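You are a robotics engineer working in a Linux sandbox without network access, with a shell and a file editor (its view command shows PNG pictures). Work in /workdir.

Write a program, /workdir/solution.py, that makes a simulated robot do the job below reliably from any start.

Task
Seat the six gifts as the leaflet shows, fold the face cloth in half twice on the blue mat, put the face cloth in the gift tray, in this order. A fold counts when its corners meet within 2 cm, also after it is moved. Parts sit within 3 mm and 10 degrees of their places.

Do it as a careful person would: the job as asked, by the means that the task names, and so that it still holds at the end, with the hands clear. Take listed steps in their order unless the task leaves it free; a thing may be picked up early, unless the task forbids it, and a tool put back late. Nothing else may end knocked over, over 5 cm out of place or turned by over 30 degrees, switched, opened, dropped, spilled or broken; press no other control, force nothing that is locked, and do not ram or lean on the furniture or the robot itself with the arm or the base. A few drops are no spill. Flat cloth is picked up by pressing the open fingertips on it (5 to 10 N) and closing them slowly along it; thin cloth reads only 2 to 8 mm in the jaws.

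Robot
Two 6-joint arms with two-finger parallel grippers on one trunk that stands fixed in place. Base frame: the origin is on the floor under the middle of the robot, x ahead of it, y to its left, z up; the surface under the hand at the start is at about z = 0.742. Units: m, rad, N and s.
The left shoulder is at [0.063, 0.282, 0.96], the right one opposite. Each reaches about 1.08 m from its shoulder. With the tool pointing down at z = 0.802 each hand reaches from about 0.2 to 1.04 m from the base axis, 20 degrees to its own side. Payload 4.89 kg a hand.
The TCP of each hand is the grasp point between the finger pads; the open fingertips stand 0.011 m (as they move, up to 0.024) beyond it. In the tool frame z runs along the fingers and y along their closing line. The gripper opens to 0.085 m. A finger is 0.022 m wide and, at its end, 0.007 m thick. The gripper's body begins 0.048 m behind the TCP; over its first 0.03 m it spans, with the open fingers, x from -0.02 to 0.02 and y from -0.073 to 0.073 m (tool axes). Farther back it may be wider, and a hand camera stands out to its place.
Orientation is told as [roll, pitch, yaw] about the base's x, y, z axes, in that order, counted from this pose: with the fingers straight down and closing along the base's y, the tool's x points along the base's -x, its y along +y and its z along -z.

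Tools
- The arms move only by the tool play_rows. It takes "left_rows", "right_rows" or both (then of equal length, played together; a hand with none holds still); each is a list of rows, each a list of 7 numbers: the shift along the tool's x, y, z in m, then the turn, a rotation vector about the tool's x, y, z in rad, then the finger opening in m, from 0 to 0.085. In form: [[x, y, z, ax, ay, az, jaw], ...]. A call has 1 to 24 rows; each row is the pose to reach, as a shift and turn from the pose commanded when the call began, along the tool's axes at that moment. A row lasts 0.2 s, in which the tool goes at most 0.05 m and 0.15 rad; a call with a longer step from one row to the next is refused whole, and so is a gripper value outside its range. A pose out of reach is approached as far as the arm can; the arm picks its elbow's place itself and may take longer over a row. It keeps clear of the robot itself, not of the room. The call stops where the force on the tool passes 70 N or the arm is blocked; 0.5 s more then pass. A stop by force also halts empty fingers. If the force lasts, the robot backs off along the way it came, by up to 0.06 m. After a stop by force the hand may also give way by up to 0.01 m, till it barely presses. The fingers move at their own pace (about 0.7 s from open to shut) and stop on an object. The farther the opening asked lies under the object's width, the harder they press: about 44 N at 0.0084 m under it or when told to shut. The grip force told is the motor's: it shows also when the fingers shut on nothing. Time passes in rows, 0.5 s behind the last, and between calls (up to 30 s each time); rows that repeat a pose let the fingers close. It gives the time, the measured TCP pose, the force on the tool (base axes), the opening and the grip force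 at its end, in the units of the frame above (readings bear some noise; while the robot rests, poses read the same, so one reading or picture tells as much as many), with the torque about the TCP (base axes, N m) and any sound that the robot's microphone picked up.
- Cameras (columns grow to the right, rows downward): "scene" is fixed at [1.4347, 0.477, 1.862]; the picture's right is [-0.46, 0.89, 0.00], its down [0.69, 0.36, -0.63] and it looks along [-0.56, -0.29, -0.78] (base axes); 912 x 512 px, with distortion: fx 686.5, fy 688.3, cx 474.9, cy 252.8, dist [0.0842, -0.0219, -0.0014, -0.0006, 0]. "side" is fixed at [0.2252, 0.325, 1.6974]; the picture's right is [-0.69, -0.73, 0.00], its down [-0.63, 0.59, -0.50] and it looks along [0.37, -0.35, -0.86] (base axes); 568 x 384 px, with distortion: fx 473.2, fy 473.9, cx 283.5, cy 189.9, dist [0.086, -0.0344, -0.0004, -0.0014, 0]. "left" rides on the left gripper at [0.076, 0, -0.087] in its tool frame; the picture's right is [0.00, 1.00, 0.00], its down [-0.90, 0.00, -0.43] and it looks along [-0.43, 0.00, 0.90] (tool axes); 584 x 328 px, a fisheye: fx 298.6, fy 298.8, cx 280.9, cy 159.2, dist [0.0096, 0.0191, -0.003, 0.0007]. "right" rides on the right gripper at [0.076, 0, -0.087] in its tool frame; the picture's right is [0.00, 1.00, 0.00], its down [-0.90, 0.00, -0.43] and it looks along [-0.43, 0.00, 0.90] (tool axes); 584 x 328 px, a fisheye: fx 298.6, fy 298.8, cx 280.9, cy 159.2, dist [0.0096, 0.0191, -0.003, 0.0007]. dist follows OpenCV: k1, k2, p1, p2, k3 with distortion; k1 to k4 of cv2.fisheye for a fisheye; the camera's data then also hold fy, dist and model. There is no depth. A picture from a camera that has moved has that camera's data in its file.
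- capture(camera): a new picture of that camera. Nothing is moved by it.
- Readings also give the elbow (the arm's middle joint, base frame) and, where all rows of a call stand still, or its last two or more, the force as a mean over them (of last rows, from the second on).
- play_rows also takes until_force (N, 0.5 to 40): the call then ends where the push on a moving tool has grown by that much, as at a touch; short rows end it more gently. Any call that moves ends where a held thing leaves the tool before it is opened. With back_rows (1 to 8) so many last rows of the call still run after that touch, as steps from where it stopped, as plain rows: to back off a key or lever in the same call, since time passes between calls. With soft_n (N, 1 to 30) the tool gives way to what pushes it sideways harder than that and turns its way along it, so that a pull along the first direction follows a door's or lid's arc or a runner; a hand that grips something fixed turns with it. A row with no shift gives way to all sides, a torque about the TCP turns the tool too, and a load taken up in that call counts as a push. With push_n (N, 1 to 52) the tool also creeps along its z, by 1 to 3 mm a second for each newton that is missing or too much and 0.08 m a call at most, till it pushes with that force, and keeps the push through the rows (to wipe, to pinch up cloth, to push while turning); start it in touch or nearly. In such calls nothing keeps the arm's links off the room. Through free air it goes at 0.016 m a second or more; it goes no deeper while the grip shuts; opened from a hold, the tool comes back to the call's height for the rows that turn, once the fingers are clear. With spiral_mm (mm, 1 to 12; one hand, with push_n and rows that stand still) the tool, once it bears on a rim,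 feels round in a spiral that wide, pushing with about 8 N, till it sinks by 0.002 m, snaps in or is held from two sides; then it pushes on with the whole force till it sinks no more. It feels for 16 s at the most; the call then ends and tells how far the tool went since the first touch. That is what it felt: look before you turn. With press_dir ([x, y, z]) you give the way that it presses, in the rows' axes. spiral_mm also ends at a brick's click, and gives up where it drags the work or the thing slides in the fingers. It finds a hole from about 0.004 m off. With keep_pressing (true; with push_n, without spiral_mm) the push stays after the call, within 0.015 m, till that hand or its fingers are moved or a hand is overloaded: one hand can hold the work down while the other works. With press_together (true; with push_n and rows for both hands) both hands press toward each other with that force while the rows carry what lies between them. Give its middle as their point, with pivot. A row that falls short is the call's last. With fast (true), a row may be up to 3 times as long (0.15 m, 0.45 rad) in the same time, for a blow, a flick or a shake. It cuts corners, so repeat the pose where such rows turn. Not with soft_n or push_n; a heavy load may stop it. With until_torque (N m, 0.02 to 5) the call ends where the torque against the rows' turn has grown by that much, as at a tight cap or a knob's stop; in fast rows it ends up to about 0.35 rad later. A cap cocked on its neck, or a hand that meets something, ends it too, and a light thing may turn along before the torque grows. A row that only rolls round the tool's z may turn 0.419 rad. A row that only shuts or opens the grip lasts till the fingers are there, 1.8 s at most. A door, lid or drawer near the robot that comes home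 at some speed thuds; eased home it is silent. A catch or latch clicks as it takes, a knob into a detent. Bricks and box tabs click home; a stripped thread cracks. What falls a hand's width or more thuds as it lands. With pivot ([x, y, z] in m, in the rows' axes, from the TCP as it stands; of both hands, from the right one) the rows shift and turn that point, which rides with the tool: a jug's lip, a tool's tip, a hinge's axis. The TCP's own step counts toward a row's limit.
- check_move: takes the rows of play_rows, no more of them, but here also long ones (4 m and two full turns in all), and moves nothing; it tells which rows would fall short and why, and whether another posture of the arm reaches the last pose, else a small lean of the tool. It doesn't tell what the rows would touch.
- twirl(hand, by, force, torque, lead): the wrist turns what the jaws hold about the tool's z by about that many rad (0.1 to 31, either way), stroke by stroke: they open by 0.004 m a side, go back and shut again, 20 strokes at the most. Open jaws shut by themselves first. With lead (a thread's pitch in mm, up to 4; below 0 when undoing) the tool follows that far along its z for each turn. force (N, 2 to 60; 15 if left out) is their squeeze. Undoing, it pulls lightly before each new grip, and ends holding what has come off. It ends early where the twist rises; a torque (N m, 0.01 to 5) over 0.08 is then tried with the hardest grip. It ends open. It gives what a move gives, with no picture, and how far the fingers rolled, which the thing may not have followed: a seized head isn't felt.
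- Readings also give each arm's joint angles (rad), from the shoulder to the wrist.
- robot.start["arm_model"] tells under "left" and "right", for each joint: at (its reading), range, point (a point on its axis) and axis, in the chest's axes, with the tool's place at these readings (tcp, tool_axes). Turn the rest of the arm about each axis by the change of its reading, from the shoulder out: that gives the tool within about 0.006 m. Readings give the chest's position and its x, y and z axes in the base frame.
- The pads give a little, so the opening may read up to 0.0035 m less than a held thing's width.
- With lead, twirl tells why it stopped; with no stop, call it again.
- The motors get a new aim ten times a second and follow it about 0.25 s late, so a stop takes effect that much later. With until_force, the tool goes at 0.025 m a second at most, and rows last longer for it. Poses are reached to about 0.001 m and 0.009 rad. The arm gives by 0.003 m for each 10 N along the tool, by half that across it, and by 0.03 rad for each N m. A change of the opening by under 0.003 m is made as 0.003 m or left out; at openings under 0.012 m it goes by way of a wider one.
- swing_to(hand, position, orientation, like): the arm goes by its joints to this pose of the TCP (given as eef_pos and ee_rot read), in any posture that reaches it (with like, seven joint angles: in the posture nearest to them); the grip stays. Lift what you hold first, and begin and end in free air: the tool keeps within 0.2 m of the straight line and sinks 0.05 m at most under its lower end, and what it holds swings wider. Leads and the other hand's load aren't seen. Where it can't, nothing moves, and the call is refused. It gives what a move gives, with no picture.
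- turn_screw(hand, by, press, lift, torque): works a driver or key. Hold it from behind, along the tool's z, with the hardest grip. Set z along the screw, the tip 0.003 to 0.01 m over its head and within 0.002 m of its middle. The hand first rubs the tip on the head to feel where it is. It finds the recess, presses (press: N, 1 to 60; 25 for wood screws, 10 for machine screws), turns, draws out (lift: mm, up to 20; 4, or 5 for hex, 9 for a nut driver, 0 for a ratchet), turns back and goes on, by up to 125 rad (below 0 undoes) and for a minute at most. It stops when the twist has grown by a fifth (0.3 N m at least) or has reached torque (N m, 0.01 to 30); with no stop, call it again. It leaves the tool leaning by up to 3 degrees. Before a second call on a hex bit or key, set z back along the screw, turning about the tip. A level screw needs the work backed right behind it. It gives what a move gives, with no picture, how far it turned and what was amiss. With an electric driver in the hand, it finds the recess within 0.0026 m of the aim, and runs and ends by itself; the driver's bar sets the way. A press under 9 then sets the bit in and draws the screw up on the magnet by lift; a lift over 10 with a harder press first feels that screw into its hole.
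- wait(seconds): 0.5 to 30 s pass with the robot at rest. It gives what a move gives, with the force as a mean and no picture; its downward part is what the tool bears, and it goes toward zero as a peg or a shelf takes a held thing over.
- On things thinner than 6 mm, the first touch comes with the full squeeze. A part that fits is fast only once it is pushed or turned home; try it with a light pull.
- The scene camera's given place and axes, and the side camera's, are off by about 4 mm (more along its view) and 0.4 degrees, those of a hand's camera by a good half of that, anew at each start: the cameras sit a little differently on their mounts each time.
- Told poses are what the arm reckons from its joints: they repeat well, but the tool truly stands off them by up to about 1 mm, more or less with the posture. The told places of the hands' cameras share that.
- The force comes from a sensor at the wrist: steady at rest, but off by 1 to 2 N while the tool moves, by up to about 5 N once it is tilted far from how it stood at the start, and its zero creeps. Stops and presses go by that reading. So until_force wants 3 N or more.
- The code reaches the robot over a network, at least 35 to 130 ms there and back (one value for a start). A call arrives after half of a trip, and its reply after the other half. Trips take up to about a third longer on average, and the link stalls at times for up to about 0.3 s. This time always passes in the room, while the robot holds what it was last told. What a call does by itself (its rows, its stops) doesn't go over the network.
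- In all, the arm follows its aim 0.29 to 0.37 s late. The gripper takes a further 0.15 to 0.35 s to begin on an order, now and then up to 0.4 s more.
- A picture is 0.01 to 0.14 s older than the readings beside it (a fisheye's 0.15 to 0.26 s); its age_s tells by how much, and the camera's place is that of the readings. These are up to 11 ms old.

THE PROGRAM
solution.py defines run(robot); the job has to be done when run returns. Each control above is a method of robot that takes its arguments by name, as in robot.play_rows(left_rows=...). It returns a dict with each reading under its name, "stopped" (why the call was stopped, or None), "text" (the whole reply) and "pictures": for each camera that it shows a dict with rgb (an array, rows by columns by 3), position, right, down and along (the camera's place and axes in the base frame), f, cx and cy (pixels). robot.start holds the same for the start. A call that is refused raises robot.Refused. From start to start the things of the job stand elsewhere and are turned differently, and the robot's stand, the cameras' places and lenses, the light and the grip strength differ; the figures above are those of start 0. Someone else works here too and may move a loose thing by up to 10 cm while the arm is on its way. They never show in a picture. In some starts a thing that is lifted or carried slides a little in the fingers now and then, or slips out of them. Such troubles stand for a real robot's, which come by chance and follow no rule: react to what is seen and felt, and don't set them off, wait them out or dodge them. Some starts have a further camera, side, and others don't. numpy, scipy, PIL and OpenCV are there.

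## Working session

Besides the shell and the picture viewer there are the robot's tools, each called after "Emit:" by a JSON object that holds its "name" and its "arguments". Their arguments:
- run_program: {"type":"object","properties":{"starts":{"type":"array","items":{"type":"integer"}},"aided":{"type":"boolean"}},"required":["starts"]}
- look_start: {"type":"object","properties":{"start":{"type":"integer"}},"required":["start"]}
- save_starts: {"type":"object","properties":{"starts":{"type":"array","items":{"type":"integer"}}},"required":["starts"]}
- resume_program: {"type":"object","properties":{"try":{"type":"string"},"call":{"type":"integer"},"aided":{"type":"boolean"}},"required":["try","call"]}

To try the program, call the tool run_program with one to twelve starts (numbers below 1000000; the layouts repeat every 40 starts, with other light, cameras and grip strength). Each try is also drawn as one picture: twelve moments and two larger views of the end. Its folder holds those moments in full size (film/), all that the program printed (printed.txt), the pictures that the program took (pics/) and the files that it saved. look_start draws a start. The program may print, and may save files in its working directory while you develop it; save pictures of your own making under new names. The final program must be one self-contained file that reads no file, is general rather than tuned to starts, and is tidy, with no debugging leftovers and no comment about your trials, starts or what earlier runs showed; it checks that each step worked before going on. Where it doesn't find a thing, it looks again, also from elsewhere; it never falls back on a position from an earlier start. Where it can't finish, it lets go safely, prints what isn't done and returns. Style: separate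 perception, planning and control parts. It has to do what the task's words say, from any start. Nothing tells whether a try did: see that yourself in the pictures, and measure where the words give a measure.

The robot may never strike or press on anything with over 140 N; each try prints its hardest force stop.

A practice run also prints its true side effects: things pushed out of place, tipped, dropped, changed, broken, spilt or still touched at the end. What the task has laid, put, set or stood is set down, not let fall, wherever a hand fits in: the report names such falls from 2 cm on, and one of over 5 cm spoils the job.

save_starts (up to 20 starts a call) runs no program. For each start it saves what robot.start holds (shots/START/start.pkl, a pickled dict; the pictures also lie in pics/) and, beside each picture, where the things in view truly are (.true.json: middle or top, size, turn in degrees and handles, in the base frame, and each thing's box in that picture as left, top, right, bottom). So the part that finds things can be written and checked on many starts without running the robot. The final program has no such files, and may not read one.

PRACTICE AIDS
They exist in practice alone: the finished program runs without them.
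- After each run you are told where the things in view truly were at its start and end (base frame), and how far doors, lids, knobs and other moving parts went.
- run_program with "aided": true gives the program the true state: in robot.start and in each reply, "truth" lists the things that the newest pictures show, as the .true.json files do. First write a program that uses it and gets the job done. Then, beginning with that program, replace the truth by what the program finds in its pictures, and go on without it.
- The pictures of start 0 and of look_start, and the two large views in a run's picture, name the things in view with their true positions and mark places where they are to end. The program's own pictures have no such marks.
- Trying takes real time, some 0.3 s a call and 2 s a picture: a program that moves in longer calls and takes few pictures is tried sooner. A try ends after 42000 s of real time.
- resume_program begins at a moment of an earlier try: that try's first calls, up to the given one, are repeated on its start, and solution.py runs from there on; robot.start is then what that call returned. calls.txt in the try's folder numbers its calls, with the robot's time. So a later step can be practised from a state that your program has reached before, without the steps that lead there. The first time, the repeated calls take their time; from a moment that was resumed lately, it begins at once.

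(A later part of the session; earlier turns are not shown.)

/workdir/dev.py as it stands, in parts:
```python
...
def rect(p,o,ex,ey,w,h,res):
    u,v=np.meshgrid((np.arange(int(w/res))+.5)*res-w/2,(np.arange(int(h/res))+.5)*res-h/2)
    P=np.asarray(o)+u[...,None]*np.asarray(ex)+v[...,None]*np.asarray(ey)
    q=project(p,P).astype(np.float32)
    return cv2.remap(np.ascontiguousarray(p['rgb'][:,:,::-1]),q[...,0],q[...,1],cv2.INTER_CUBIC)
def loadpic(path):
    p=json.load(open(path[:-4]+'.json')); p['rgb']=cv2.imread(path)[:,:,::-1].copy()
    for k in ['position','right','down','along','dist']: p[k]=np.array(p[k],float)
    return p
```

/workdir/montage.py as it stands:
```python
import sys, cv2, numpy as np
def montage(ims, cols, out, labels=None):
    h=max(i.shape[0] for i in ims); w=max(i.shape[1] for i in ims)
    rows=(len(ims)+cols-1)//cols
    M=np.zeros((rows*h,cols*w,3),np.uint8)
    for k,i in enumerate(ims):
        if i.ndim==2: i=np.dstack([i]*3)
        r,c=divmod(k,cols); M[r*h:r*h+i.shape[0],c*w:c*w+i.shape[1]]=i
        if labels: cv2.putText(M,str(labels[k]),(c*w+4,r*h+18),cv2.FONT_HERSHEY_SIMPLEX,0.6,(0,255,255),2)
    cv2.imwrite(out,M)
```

View /workdir/v/m0.png

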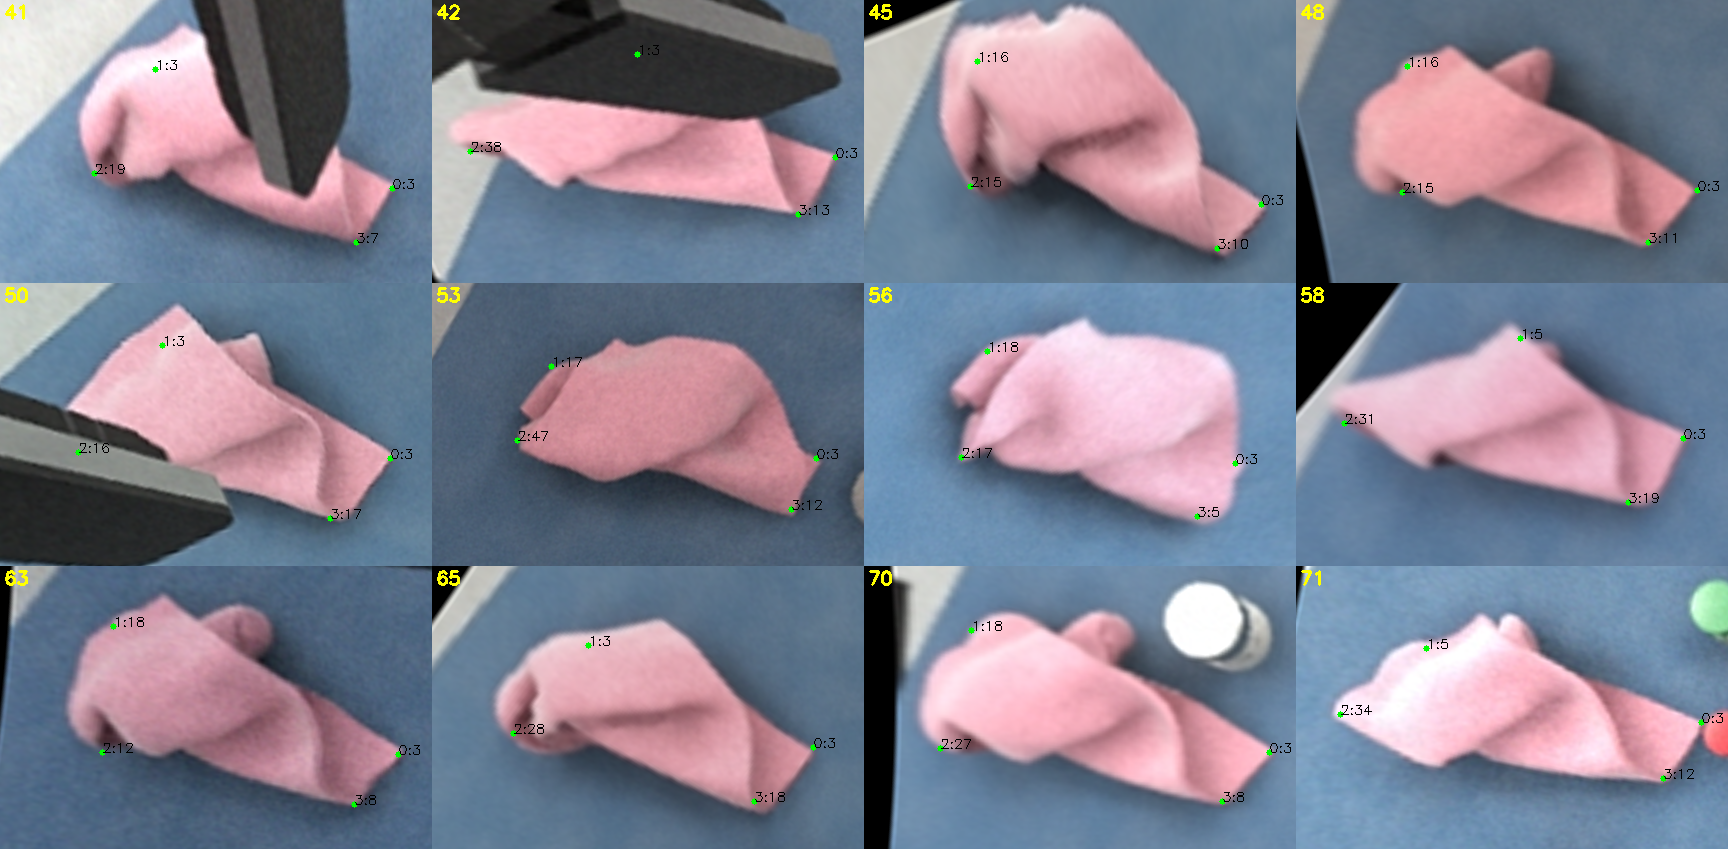

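```bash
cd /workdir && ls exp; sed -n '/def pinch/,$p' exp/base.py | head -60; for e in 5 6 9 10 12; do echo "#### e$e"; cat exp/e$e.py; done
```

```text
base.py
d1.py
dbg.py
e1.py
e10.py
e11.py
e12.py
e2.py
e3.py
e4.py
e5.py
e6.py
e7.py
e8.py
e9.py
    def pinch(s,h,xy,yaw,w=0.04,F=7,tilt=0.):
        R=down(yaw,tilt); s.move(h,[xy[0],xy[1],0.83],R,w); s.move(h,[xy[0],xy[1],0.778],R,w)
        s.move(h,[xy[0],xy[1],0.75],R,w,step=0.002,until_force=4); s.show(h,'touch')
        rows=[[0,0,0,0,0,0,w]]*2+[[0,0,0,0,0,0,float(x)] for x in np.linspace(w,0,9)[1:]]+[[0,0,0,0,0,0,0]]*2
        s.upd(s.robot.play_rows(**{h+'_rows':rows},push_n=F)); s.jaw[h]=0; s.show(h,'pinched')
    def go(s,h,p,R,jaw=None,step=.04,**kw):
        p0=s.pos(h);Q=s.rot(h);p=np.array(p,float); r0=ik(h,p0,Q)[1]; r1=ik(h,p,R)[1]; jaw=s.jaw[h] if jaw is None else jaw
        def at(t):
            q=p0+(p-p0)*t; z=unit(Q[:,2]*(1-t)+R[:,2]*t); a=wrist(h,q,z)[0]; r=r0+(r1-r0)*t
            x=-(a*np.cos(r)+np.cross(-z,a)*np.sin(r)); return q,np.stack([x,np.cross(z,x),z],1),jaw
        n=max(1,int(np.ceil(np.linalg.norm(p-p0)/step)))
        while True:
            P=[at(k/n) for k in range(n+1)]
            if max(Rot.from_matrix(a[1].T@b[1]).magnitude() for a,b in zip(P,P[1:]))<.13: break
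            n+=1
        r=s.play({h:P[1:]},**kw)
        if np.linalg.norm(s.pos(h)-p)>.004 and not r['stopped']: print('SHORT',s.pos(h),p,ik(h,p,R))
        return r
def unit(v): return v/np.linalg.norm(v)
def wrist(h,p,z):
    sg=1 if h=='left' else -1; W=np.array(p)-.242*z-[.06,.42*sg,.96]
    phi=np.arctan2(W[1],W[0])+sg*np.arcsin(.134/np.hypot(W[0],W[1])); n=np.array([-np.sin(phi),np.cos(phi),0])
    a=unit(np.cross(z,n)); w=W-.1*a; w-=n*(w@n); return a,np.linalg.norm(w)
def ik(h,p,R):
    a,d=wrist(h,p,R[:,2]); return .817-d,np.arctan2(np.cross(a,-R[:,0])@-R[:,2],a@-R[:,0])
def rz(a): return np.array([[np.cos(a),-np.sin(a)],[np.sin(a),np.cos(a)]])
def project(p,P):
    P=np.asarray(P,float); d=P-np.asarray(p['position'])
    x=d@np.asarray(p['right']); y=d@np.asarray(p['down']); z=d@np.asarray(p['along'])
    k=p['dist']
    if p['model']=='fisheye':
        r=np.hypot(x,y); th=np.arctan2(r,z); t2=th*th
        s=th*(1+t2*(k[0]+t2*(k[1]+t2*(k[2]+t2*k[3]))))/np.maximum(r,1e-9)
        a,b=x*s,y*s
    else:
        z=np.maximum(z,1e-3); a,b=x/z,y/z; r2=np.minimum(a*a+b*b,2.0); g=1+r2*(k[0]+r2*(k[1]+r2*k[4]))
        a,b=a*g+2*k[2]*a*b+k[3]*(r2+2*a*a), b*g+k[2]*(r2+2*b*b)+2*k[3]*a*b
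    return np.stack([p['f']*a+p['cx'],p['fy']*b+p['cy']],-1)
def top(p,c,size,res=0.001,z=0.747):
    n=int(size/res); u,v=np.meshgrid((np.arange(n)-n/2)*res,(np.arange(n)-n/2)*res)
    P=np.stack([c[0]+u,c[1]-v,u*0+z],-1); q=project(p,P).astype(np.float32)
    return cv2.remap(np.ascontiguousarray(p['rgb']),q[...,0],q[...,1],cv2.INTER_LINEAR),P
def pink(im):
    f=im.astype(float)+5; return (f[...,0]>1.15*f[...,1])&(f[...,0]>.95*f[...,2])
def inward(pic,c):
    im,P=top(pic,c,.08); m=pink(im)&(np.linalg.norm(P[...,:2]-c[:2],axis=-1)<.035); return unit(P[m][:,:2].mean(0)-c[:2])
def reach(h,tip,yaw,margin=.02):
    """tool pose whose closed fingertips are at tip, leaning outward as little as needed"""
    sg=1 if h=='left' else -1; r=unit(np.array([tip[0]-.06,tip[1]-.42*sg,0]))
    for t in np.arange(0,1.5,.05):
        R=Rot.from_rotvec(np.cross(r,[0,0,1])*t).as_matrix()@down(yaw); p=np.array(tip)-.024*R[:,2]
        if ik(h,p,R)[0]>margin: break
    return p,R
def wrap(a,p=2*np.pi): return (a+p/2)%p-p/2
def path(g,h,pts,step=.025,**kw):
    """pts: (x,y,z,yaw) of the fingertips"""
    out=[(g.pos(h),g.rot(h),g.jaw[h])]
    for q in pts:
        p,R=reach(h,q[:3],q[3]) if len(q)==4 else q
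        p0,Q,j=out[-1]; v=Rot.from_matrix(Q.T@R).as_rotvec(); n=max(1,int(np.ceil(max(np.linalg.norm(p-p0)/step,np.linalg.norm(v)/.13))))
#### e5
def run(robot):
    g=Rig(robot); t0=time.time(); h='left'
    g.go('right',[0.42,-0.2,1.12],down(0.4,-0.6))
    path(g,h,[(.80,-.0,1.03,0),(.52,-.06,.765,0)])
    g.move(h,jaw=.06); g.go(h,[.5,-.06,.85],down(0)); g.go(h,[.6,-.03,1.03],down(0),.085); c=g.cloth(h); pic=g.cap(h)
    for k in (0,2):
        d=inward(pic,c[k]); yaw=wrap(np.arctan2(d[1],d[0]),np.pi); print(d,yaw)
        g.pinch(h,c[k,:2]+d*.025,yaw,.03); g.cap(h)
        if g.st['left_width']<.001: break
        p=g.pos(h); path(g,h,[(p[0]+d[0]*.05,p[1]+d[1]*.05,.88,yaw),(.68,-.03,1.12,0)]); g.show(h); g.cloth(); g.cap('right')
        path(g,h,[(.82,-.03,1.07,0),(.55,-.03,.775,0),(.51,-.03,.76,0)]); g.cloth()
        g.move(h,jaw=.05); g.go(h,[.5,-.03,.85],down(0)); g.go(h,[.6,-.03,1.03],down(0),.085); c=g.cloth(h); pic=g.st['pictures'][h]
    print('real',time.time()-t0, g.st['time'])
#### e6
def run(robot):
    g=Rig(robot); t0=time.time(); h='left'
    c=np.array(g.get('face cloth')[0]['own_corners']); pic=robot.start['pictures']['left']
    S=np.array([[1,1],[1,-1],[-1,-1],[-1,1]])*.125
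    for k in (3,1,2,0):
        m=c[:,:2].mean(0); z=(c[:,0]-m[0])+1j*(c[:,1]-m[1]); s=S[:,0]+1j*S[:,1]
        a=np.angle(np.sum(z*s.conj())); o=c[(k+2)%4,:2]; tgt=o+2*rz(a)@S[k]
        d=inward(pic,c[k]); yaw=wrap(np.arctan2(d[1],d[0]),np.pi); d2=-unit(rz(a)@S[k]); y2=yaw+wrap(np.arctan2(d2[1],d2[0])-np.arctan2(d[1],d[0]))
        g.pinch(h,c[k,:2]+d*.035,yaw,.045); 
        if k==3: print(g.st['text'])
        g.cap(h); g.upd(robot.wait(seconds=1)); g.show(h)
        p=g.pos(h); e=tgt+d2*.03
        path(g,h,[(p[0],p[1],.775,yaw),(*e,.775,y2),(*e,.752,y2)],step=.015); g.show(h)
        g.move(h,jaw=.04); g.move(h,g.pos(h)+[0,0,.07]); g.go(h,[.55,-.03,1.05],down(0),.085); pic=g.cap(h); t=g.get('face cloth')[0]; c=np.array(t['own_corners']); print(c.tolist(),t['lies_open'])
    print('real',time.time()-t0, g.st['time'])
#### e9
def run(robot):
    g=Rig(robot); t0=time.time(); h='left'
    c=np.array(g.get('face cloth')[0]['own_corners'])[:,:2]
    w=.04; e=unit(c[3]-c[2]); G={}; E={}
    for h,a,b,s in (('left',c[3],c[0],1),('right',c[2],c[1],-1)):
        d=unit(b-a); yd=np.arctan2(d[1],d[0])
        G[h]=(a-s*e*.013+d*(.005+w/2),down(yd-s*np.pi/2),d*w*.4); E[h]=b-s*e*.013-d*.04
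    pinchN(g,G,w); g.cloth('right')
    arcN(g,E,d,0,.065,.760)
    g.move2({h:(g.pos(h)+v3(d)*.012,None,.035) for h in G},step=.003); g.cloth('right'); g.cap('left')
    g.move2({h:(g.pos(h)+v3(d)*.06,None) for h in G},step=.01); g.cloth('right'); g.cap('left')
    g.move('right',g.pos('right')+[0,0,.06]); g.go('right',[.45,-.2,.9],down(.6,-.6))
    view(g)
    print('real',time.time()-t0, g.st['time'])
#### e10
def run(robot):
    g=Rig(robot); t0=time.time(); h='left'
    c=np.array(g.get('face cloth')[0]['own_corners'])[:,:2]
    w=.045; a=(c[0]+c[3])/2; b=(c[1]+c[2])/2; d=unit(b-a); e=unit(np.array([-1,.17])); yd=np.arctan2(d[1],d[0])
    E={h:b+e*.055-d*.05}; G=E
    scoop(g,h,a+e*.055,d,yd+np.pi/2); g.cloth('left')
    arcN(g,E,d,0.43,.065,.772)
    g.move2({h:(g.pos(h)+v3(d)*.012,None,.04) for h in G},step=.003); g.cloth('left')
    g.move2({h:(g.pos(h)+v3(d)*.08,None) for h in G},step=.01); g.cloth('left')
    view(g); g.cap('scene')
    print('real',time.time()-t0, g.st['time'])
#### e12
def run(robot):
    g=Rig(robot); t0=time.time(); h='left'
    c=np.array(g.get('face cloth')[0]['own_corners'])[:,:2]
    d=unit(np.array([-.11,-1])); e=np.array([-1,.11])
    def rep(tag,dd):
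        c=g.cloth(h)[:,:2]; ee=np.array([dd[1],-dd[0]]); print(tag,np.round((c-c[1])@dd*1000),np.round((c-c[1])@ee*1000))
    rep('before',d)
    if V==1: a=c[1]+e*.055-d*.122; dd=d
    if V==2: a=c[1]-e*.012-d*.04; dd=e
    if V==4: a=c[1]+e*.115-d*.05; dd=-e
    yaw=wrap(np.arctan2(dd[1],dd[0])+np.pi/2,np.pi)
    scoop(g,h,a,dd,yaw,inset=.042,w0=.055,hh=.015,w1=.02); g.cloth(h); g.cloth()
    R=g.rot(h); p=g.pos(h)
    g.go('right',[.45,-.25,1.1],down(.6,-.2))
    path(g,h,[(p+v3(dd*.015,.05),R),(p+v3(dd*.06,.12),R),(p+v3(dd*.09,.17),R)],.015); g.show(h); g.cloth()
    tc=np.array([.361,-.11]); ty=np.radians(178); k=np.round((np.arctan2(dd[1],dd[0])-ty)/(np.pi/2)); ya=ty+k*np.pi/2; d2=np.array([np.cos(ya),np.sin(ya)])
    turn=wrap(ya-np.arctan2(dd[1],dd[0])); R=Rot.from_rotvec([0,0,turn]).as_matrix()@R
    end=v3(tc-d2*.04,p[2]+.008)
    path(g,h,[(end+v3(d2*.10,.16),R)],.03); g.cloth()
    path(g,h,[(end+v3(d2*.10,.115),R),(end+v3(d2*.05,.07),R)],.01); g.cloth()
    path(g,h,[(end+v3(d2*.015,.025),R),(end,R)],.01); g.show(h); g.cloth()
    g.move(h,g.pos(h)+[0,0,.006],lean(R,d2,.35),.045,step=.002,astep=.05); g.show(h); g.move(h,g.pos(h)+[0,0,.08]); rep('after',rz(turn)@d); g.cloth()
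    print('real',time.time()-t0, g.st['time'])
```

```bash
cd /workdir && sed -n '/def pinchN/,$p' exp/base.py; cat exp/e11.py; python - <<'E'
import glob,cv2
from dev import *
ims=[];L=[]
for r in ('007','008','009','010','013','015','016'):
    F=sorted(glob.glob(f'runs/{r}_start23/pics/*left.png')); f=F[-1]
    p=loadpic(f); o=p['position']+p['along']*(.747-p['position'][2])/p['along'][2]
    im=rect(p,o,[1,0,0],[0,-1,0],.6,.6,.002).astype(float); m=(im[...,2]>1.2*im[...,1])&(im[...,2]>1.05*im[...,0]); v,u=np.nonzero(m); o=o+[np.median(u)*.002-.3,.3-np.median(v)*.002,0]
    ims.append(rect(p,o,[1,0,0],[0,-1,0],.38,.34,.0009)); L.append(r)
montage(ims,4,'v/m0.png',L)
E
```

```text
def pinchN(g,G,w,F=7,n=6,z=.749):
    """G: hand -> (xy,R,shift)"""
    P=lambda h,z: v3(G[h][0],z)-G[h][1][:,2]*ext(w)
    for h in G: g.go(h,P(h,.83),G[h][1],w)
    g.move2({h:(P(h,z+.011*abs(G[h][1][2,0])),G[h][1]) for h in G},step=.015)
    for h in G: g.show(h,'touch')
    a={}
    for h in G:
        d=G[h][1].T@v3(G[h][2]); a[h+'_rows']=[[*map(float,d*k/n),0,0,0,w*(1-k/n)] for k in [0,0,0,0]+list(range(1,n+1))+[n]]; g.jaw[h]=0
    g.upd(g.robot.play_rows(**a,push_n=F))
    for h in G: g.show(h,'pinched')
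def arcN(g,G,d,l1,H,zend,n=16):
    """G: hand -> end xy"""
    paths={}
    for h,b in G.items():
        R=g.rot(h); a=g.pos(h)+.024*R[:,2]; paths[h]=[]
        for t in np.linspace(0,1,n+1)[1:]:
            s=(1-np.cos(np.pi*t))/2*.5+t*.5; Q=lean(R,d,l1*t)
            paths[h].append((v3(a[:2]+(b-a[:2])*s,a[2]+(zend-a[2])*t+H*np.sin(np.pi*t))-.024*Q[:,2],Q,0.))
    g.play({h:p[:n//2] for h,p in paths.items()}); g.cloth(); g.play({h:p[n//2:] for h,p in paths.items()})
    for h in G: g.show(h,'over')
    g.cloth()
def scoop(g,h,edge,d,yaw,inset=.038,w0=.05,hh=.008,w1=.012,n=14,sink=.0015,zm=.742):
    def pose(w,up=0):
        al=np.arcsin(hh/(w+.007)); R=lean(down(yaw),d,-al); y=R[:,1]*np.sign(R[:2,1]@d)
        inner=v3(edge+d*inset,zm+hh-sink+up)
        return inner-y*w/2-R[:,2]*ext(w),R,w
    g.go(h,*pose(w0,.07)); g.move(h,*pose(w0,.008)); g.move(h,*pose(w0),step=.003); g.show(h,'touch'); g.cap(h)
    g.play({h:[pose(w) for w in np.linspace(w0,w1,n+1)[1:]]}); g.show(h,'scooped')
    g.move(h,jaw=0); g.show(h,'shut')
def peek(g,h,xy,yaw,z=.80,pitch=-.55):
    R=down(yaw,pitch); al=R@np.array([-.431,0,.9024]); p=v3(xy,.755)-al*.15-R@np.array([.076,0,-.087]); p[2]=max(p[2],z)
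    g.go(h,p+[0,0,.05],R,.085); g.go(h,p,R); g.cloth(h); g.go(h,p+[0,0,.05],R)
def run(robot):
    g=Rig(robot); t0=time.time(); h='left'
    c=np.array(g.get('face cloth')[0]['own_corners'])[:,:2]
    d=unit(np.array([-.11,-1])); e=np.array([-1,.11])
    peek(g,h,[.76,-.065],-2.6,.815)
    for F in (1.5,3):
        a=c[0]+e*.015-d*.05; R=down(0)
        g.go(h,[*a,.85],R,0); g.move(h,[*a,.80],R); g.move(h,[*a,.77],R,step=.002,until_force=2); g.show(h,'touch')
        v=R.T@v3(d*.03); n=8
        g.upd(g.robot.play_rows(**{h+'_rows':[[*map(float,v*k/n),0,0,0,0] for k in [0,0]+list(range(1,n+1))]},push_n=F)); g.show(h,'wiped')
        g.move(h,g.pos(h)+[0,0,.06]); peek(g,h,[.76,-.065],-2.6,.815)
        c=np.array(g.get('face cloth')[0]['own_corners'])[:,:2]
    view(g); g.cap('scene')
    print('real',time.time()-t0, g.st['time'])
```

View /workdir/v/m0.png

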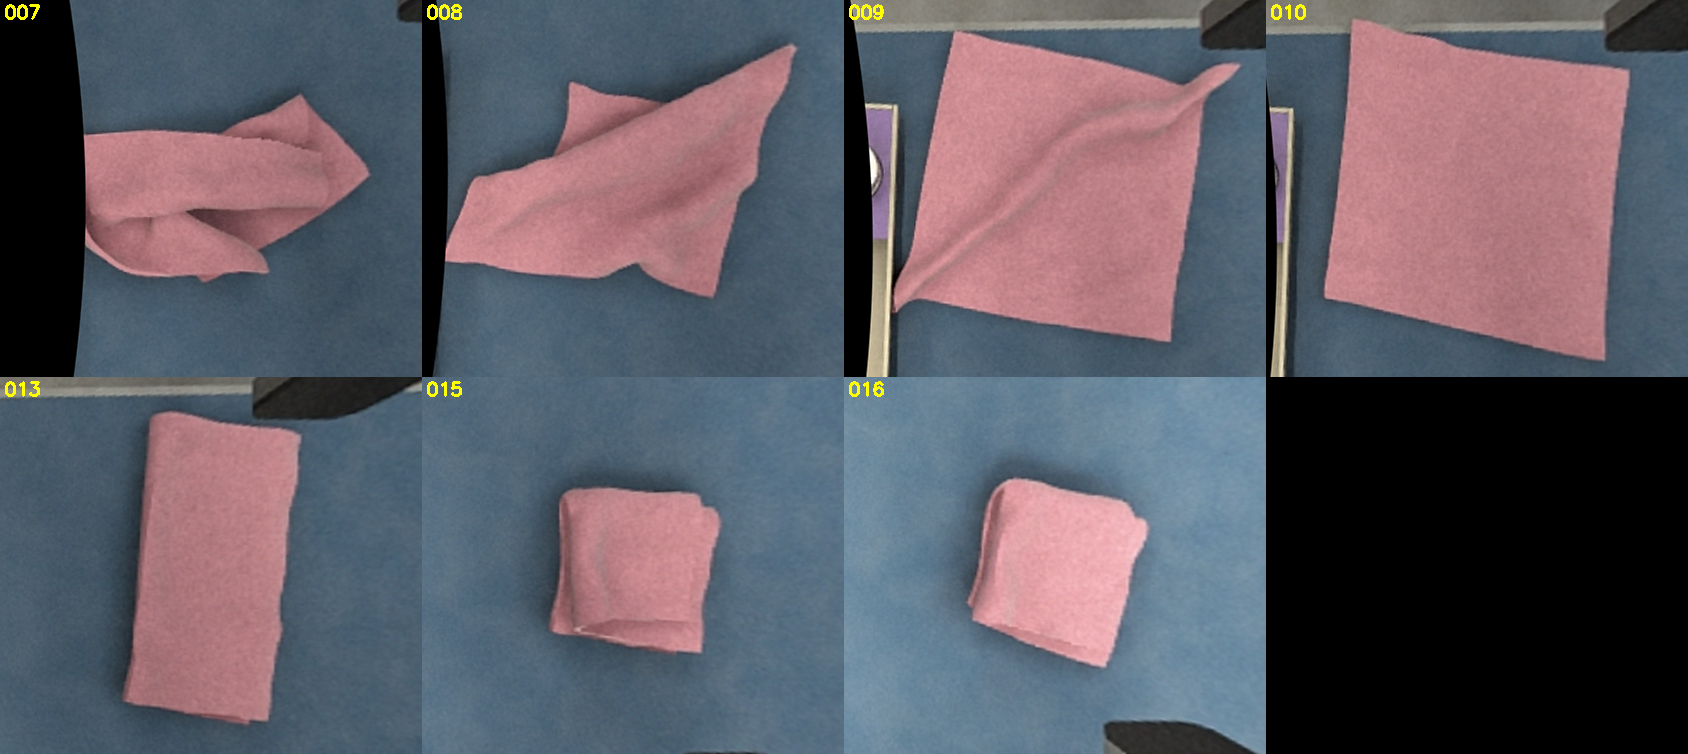

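```bash
cd /workdir && ls runs/016_start23/pics | grep png | tr '\n' ' '; python - <<'E'
import glob,cv2
from dev import *
ims=[];L=[]
for f in sorted(glob.glob('runs/016_start23/pics/*left.png')):
    p=loadpic(f)
    if p['position'][2]<.97: ims.append(cv2.resize(cv2.imread(f),None,fx=1.5,fy=1.5,interpolation=cv2.INTER_CUBIC)); L.append(f[-12:]); print(f,p['position'],p['along'])
montage([ims[0],ims[len(ims)//2]],2,'v/m0.png',L)
E
```

```text
209_scene.png 212_left.png 222_left.png 232_left.png 237_left.png 238_scene.png runs/016_start23/pics/212_left.png [0.8627 0.004  0.8597] [-0.7053 -0.4439 -0.5527]
runs/016_start23/pics/222_left.png [0.8609 0.005  0.8625] [-0.6917 -0.4565 -0.5597]
runs/016_start23/pics/232_left.png [0.861  0.0046 0.8621] [-0.6941 -0.4567 -0.5566]
```

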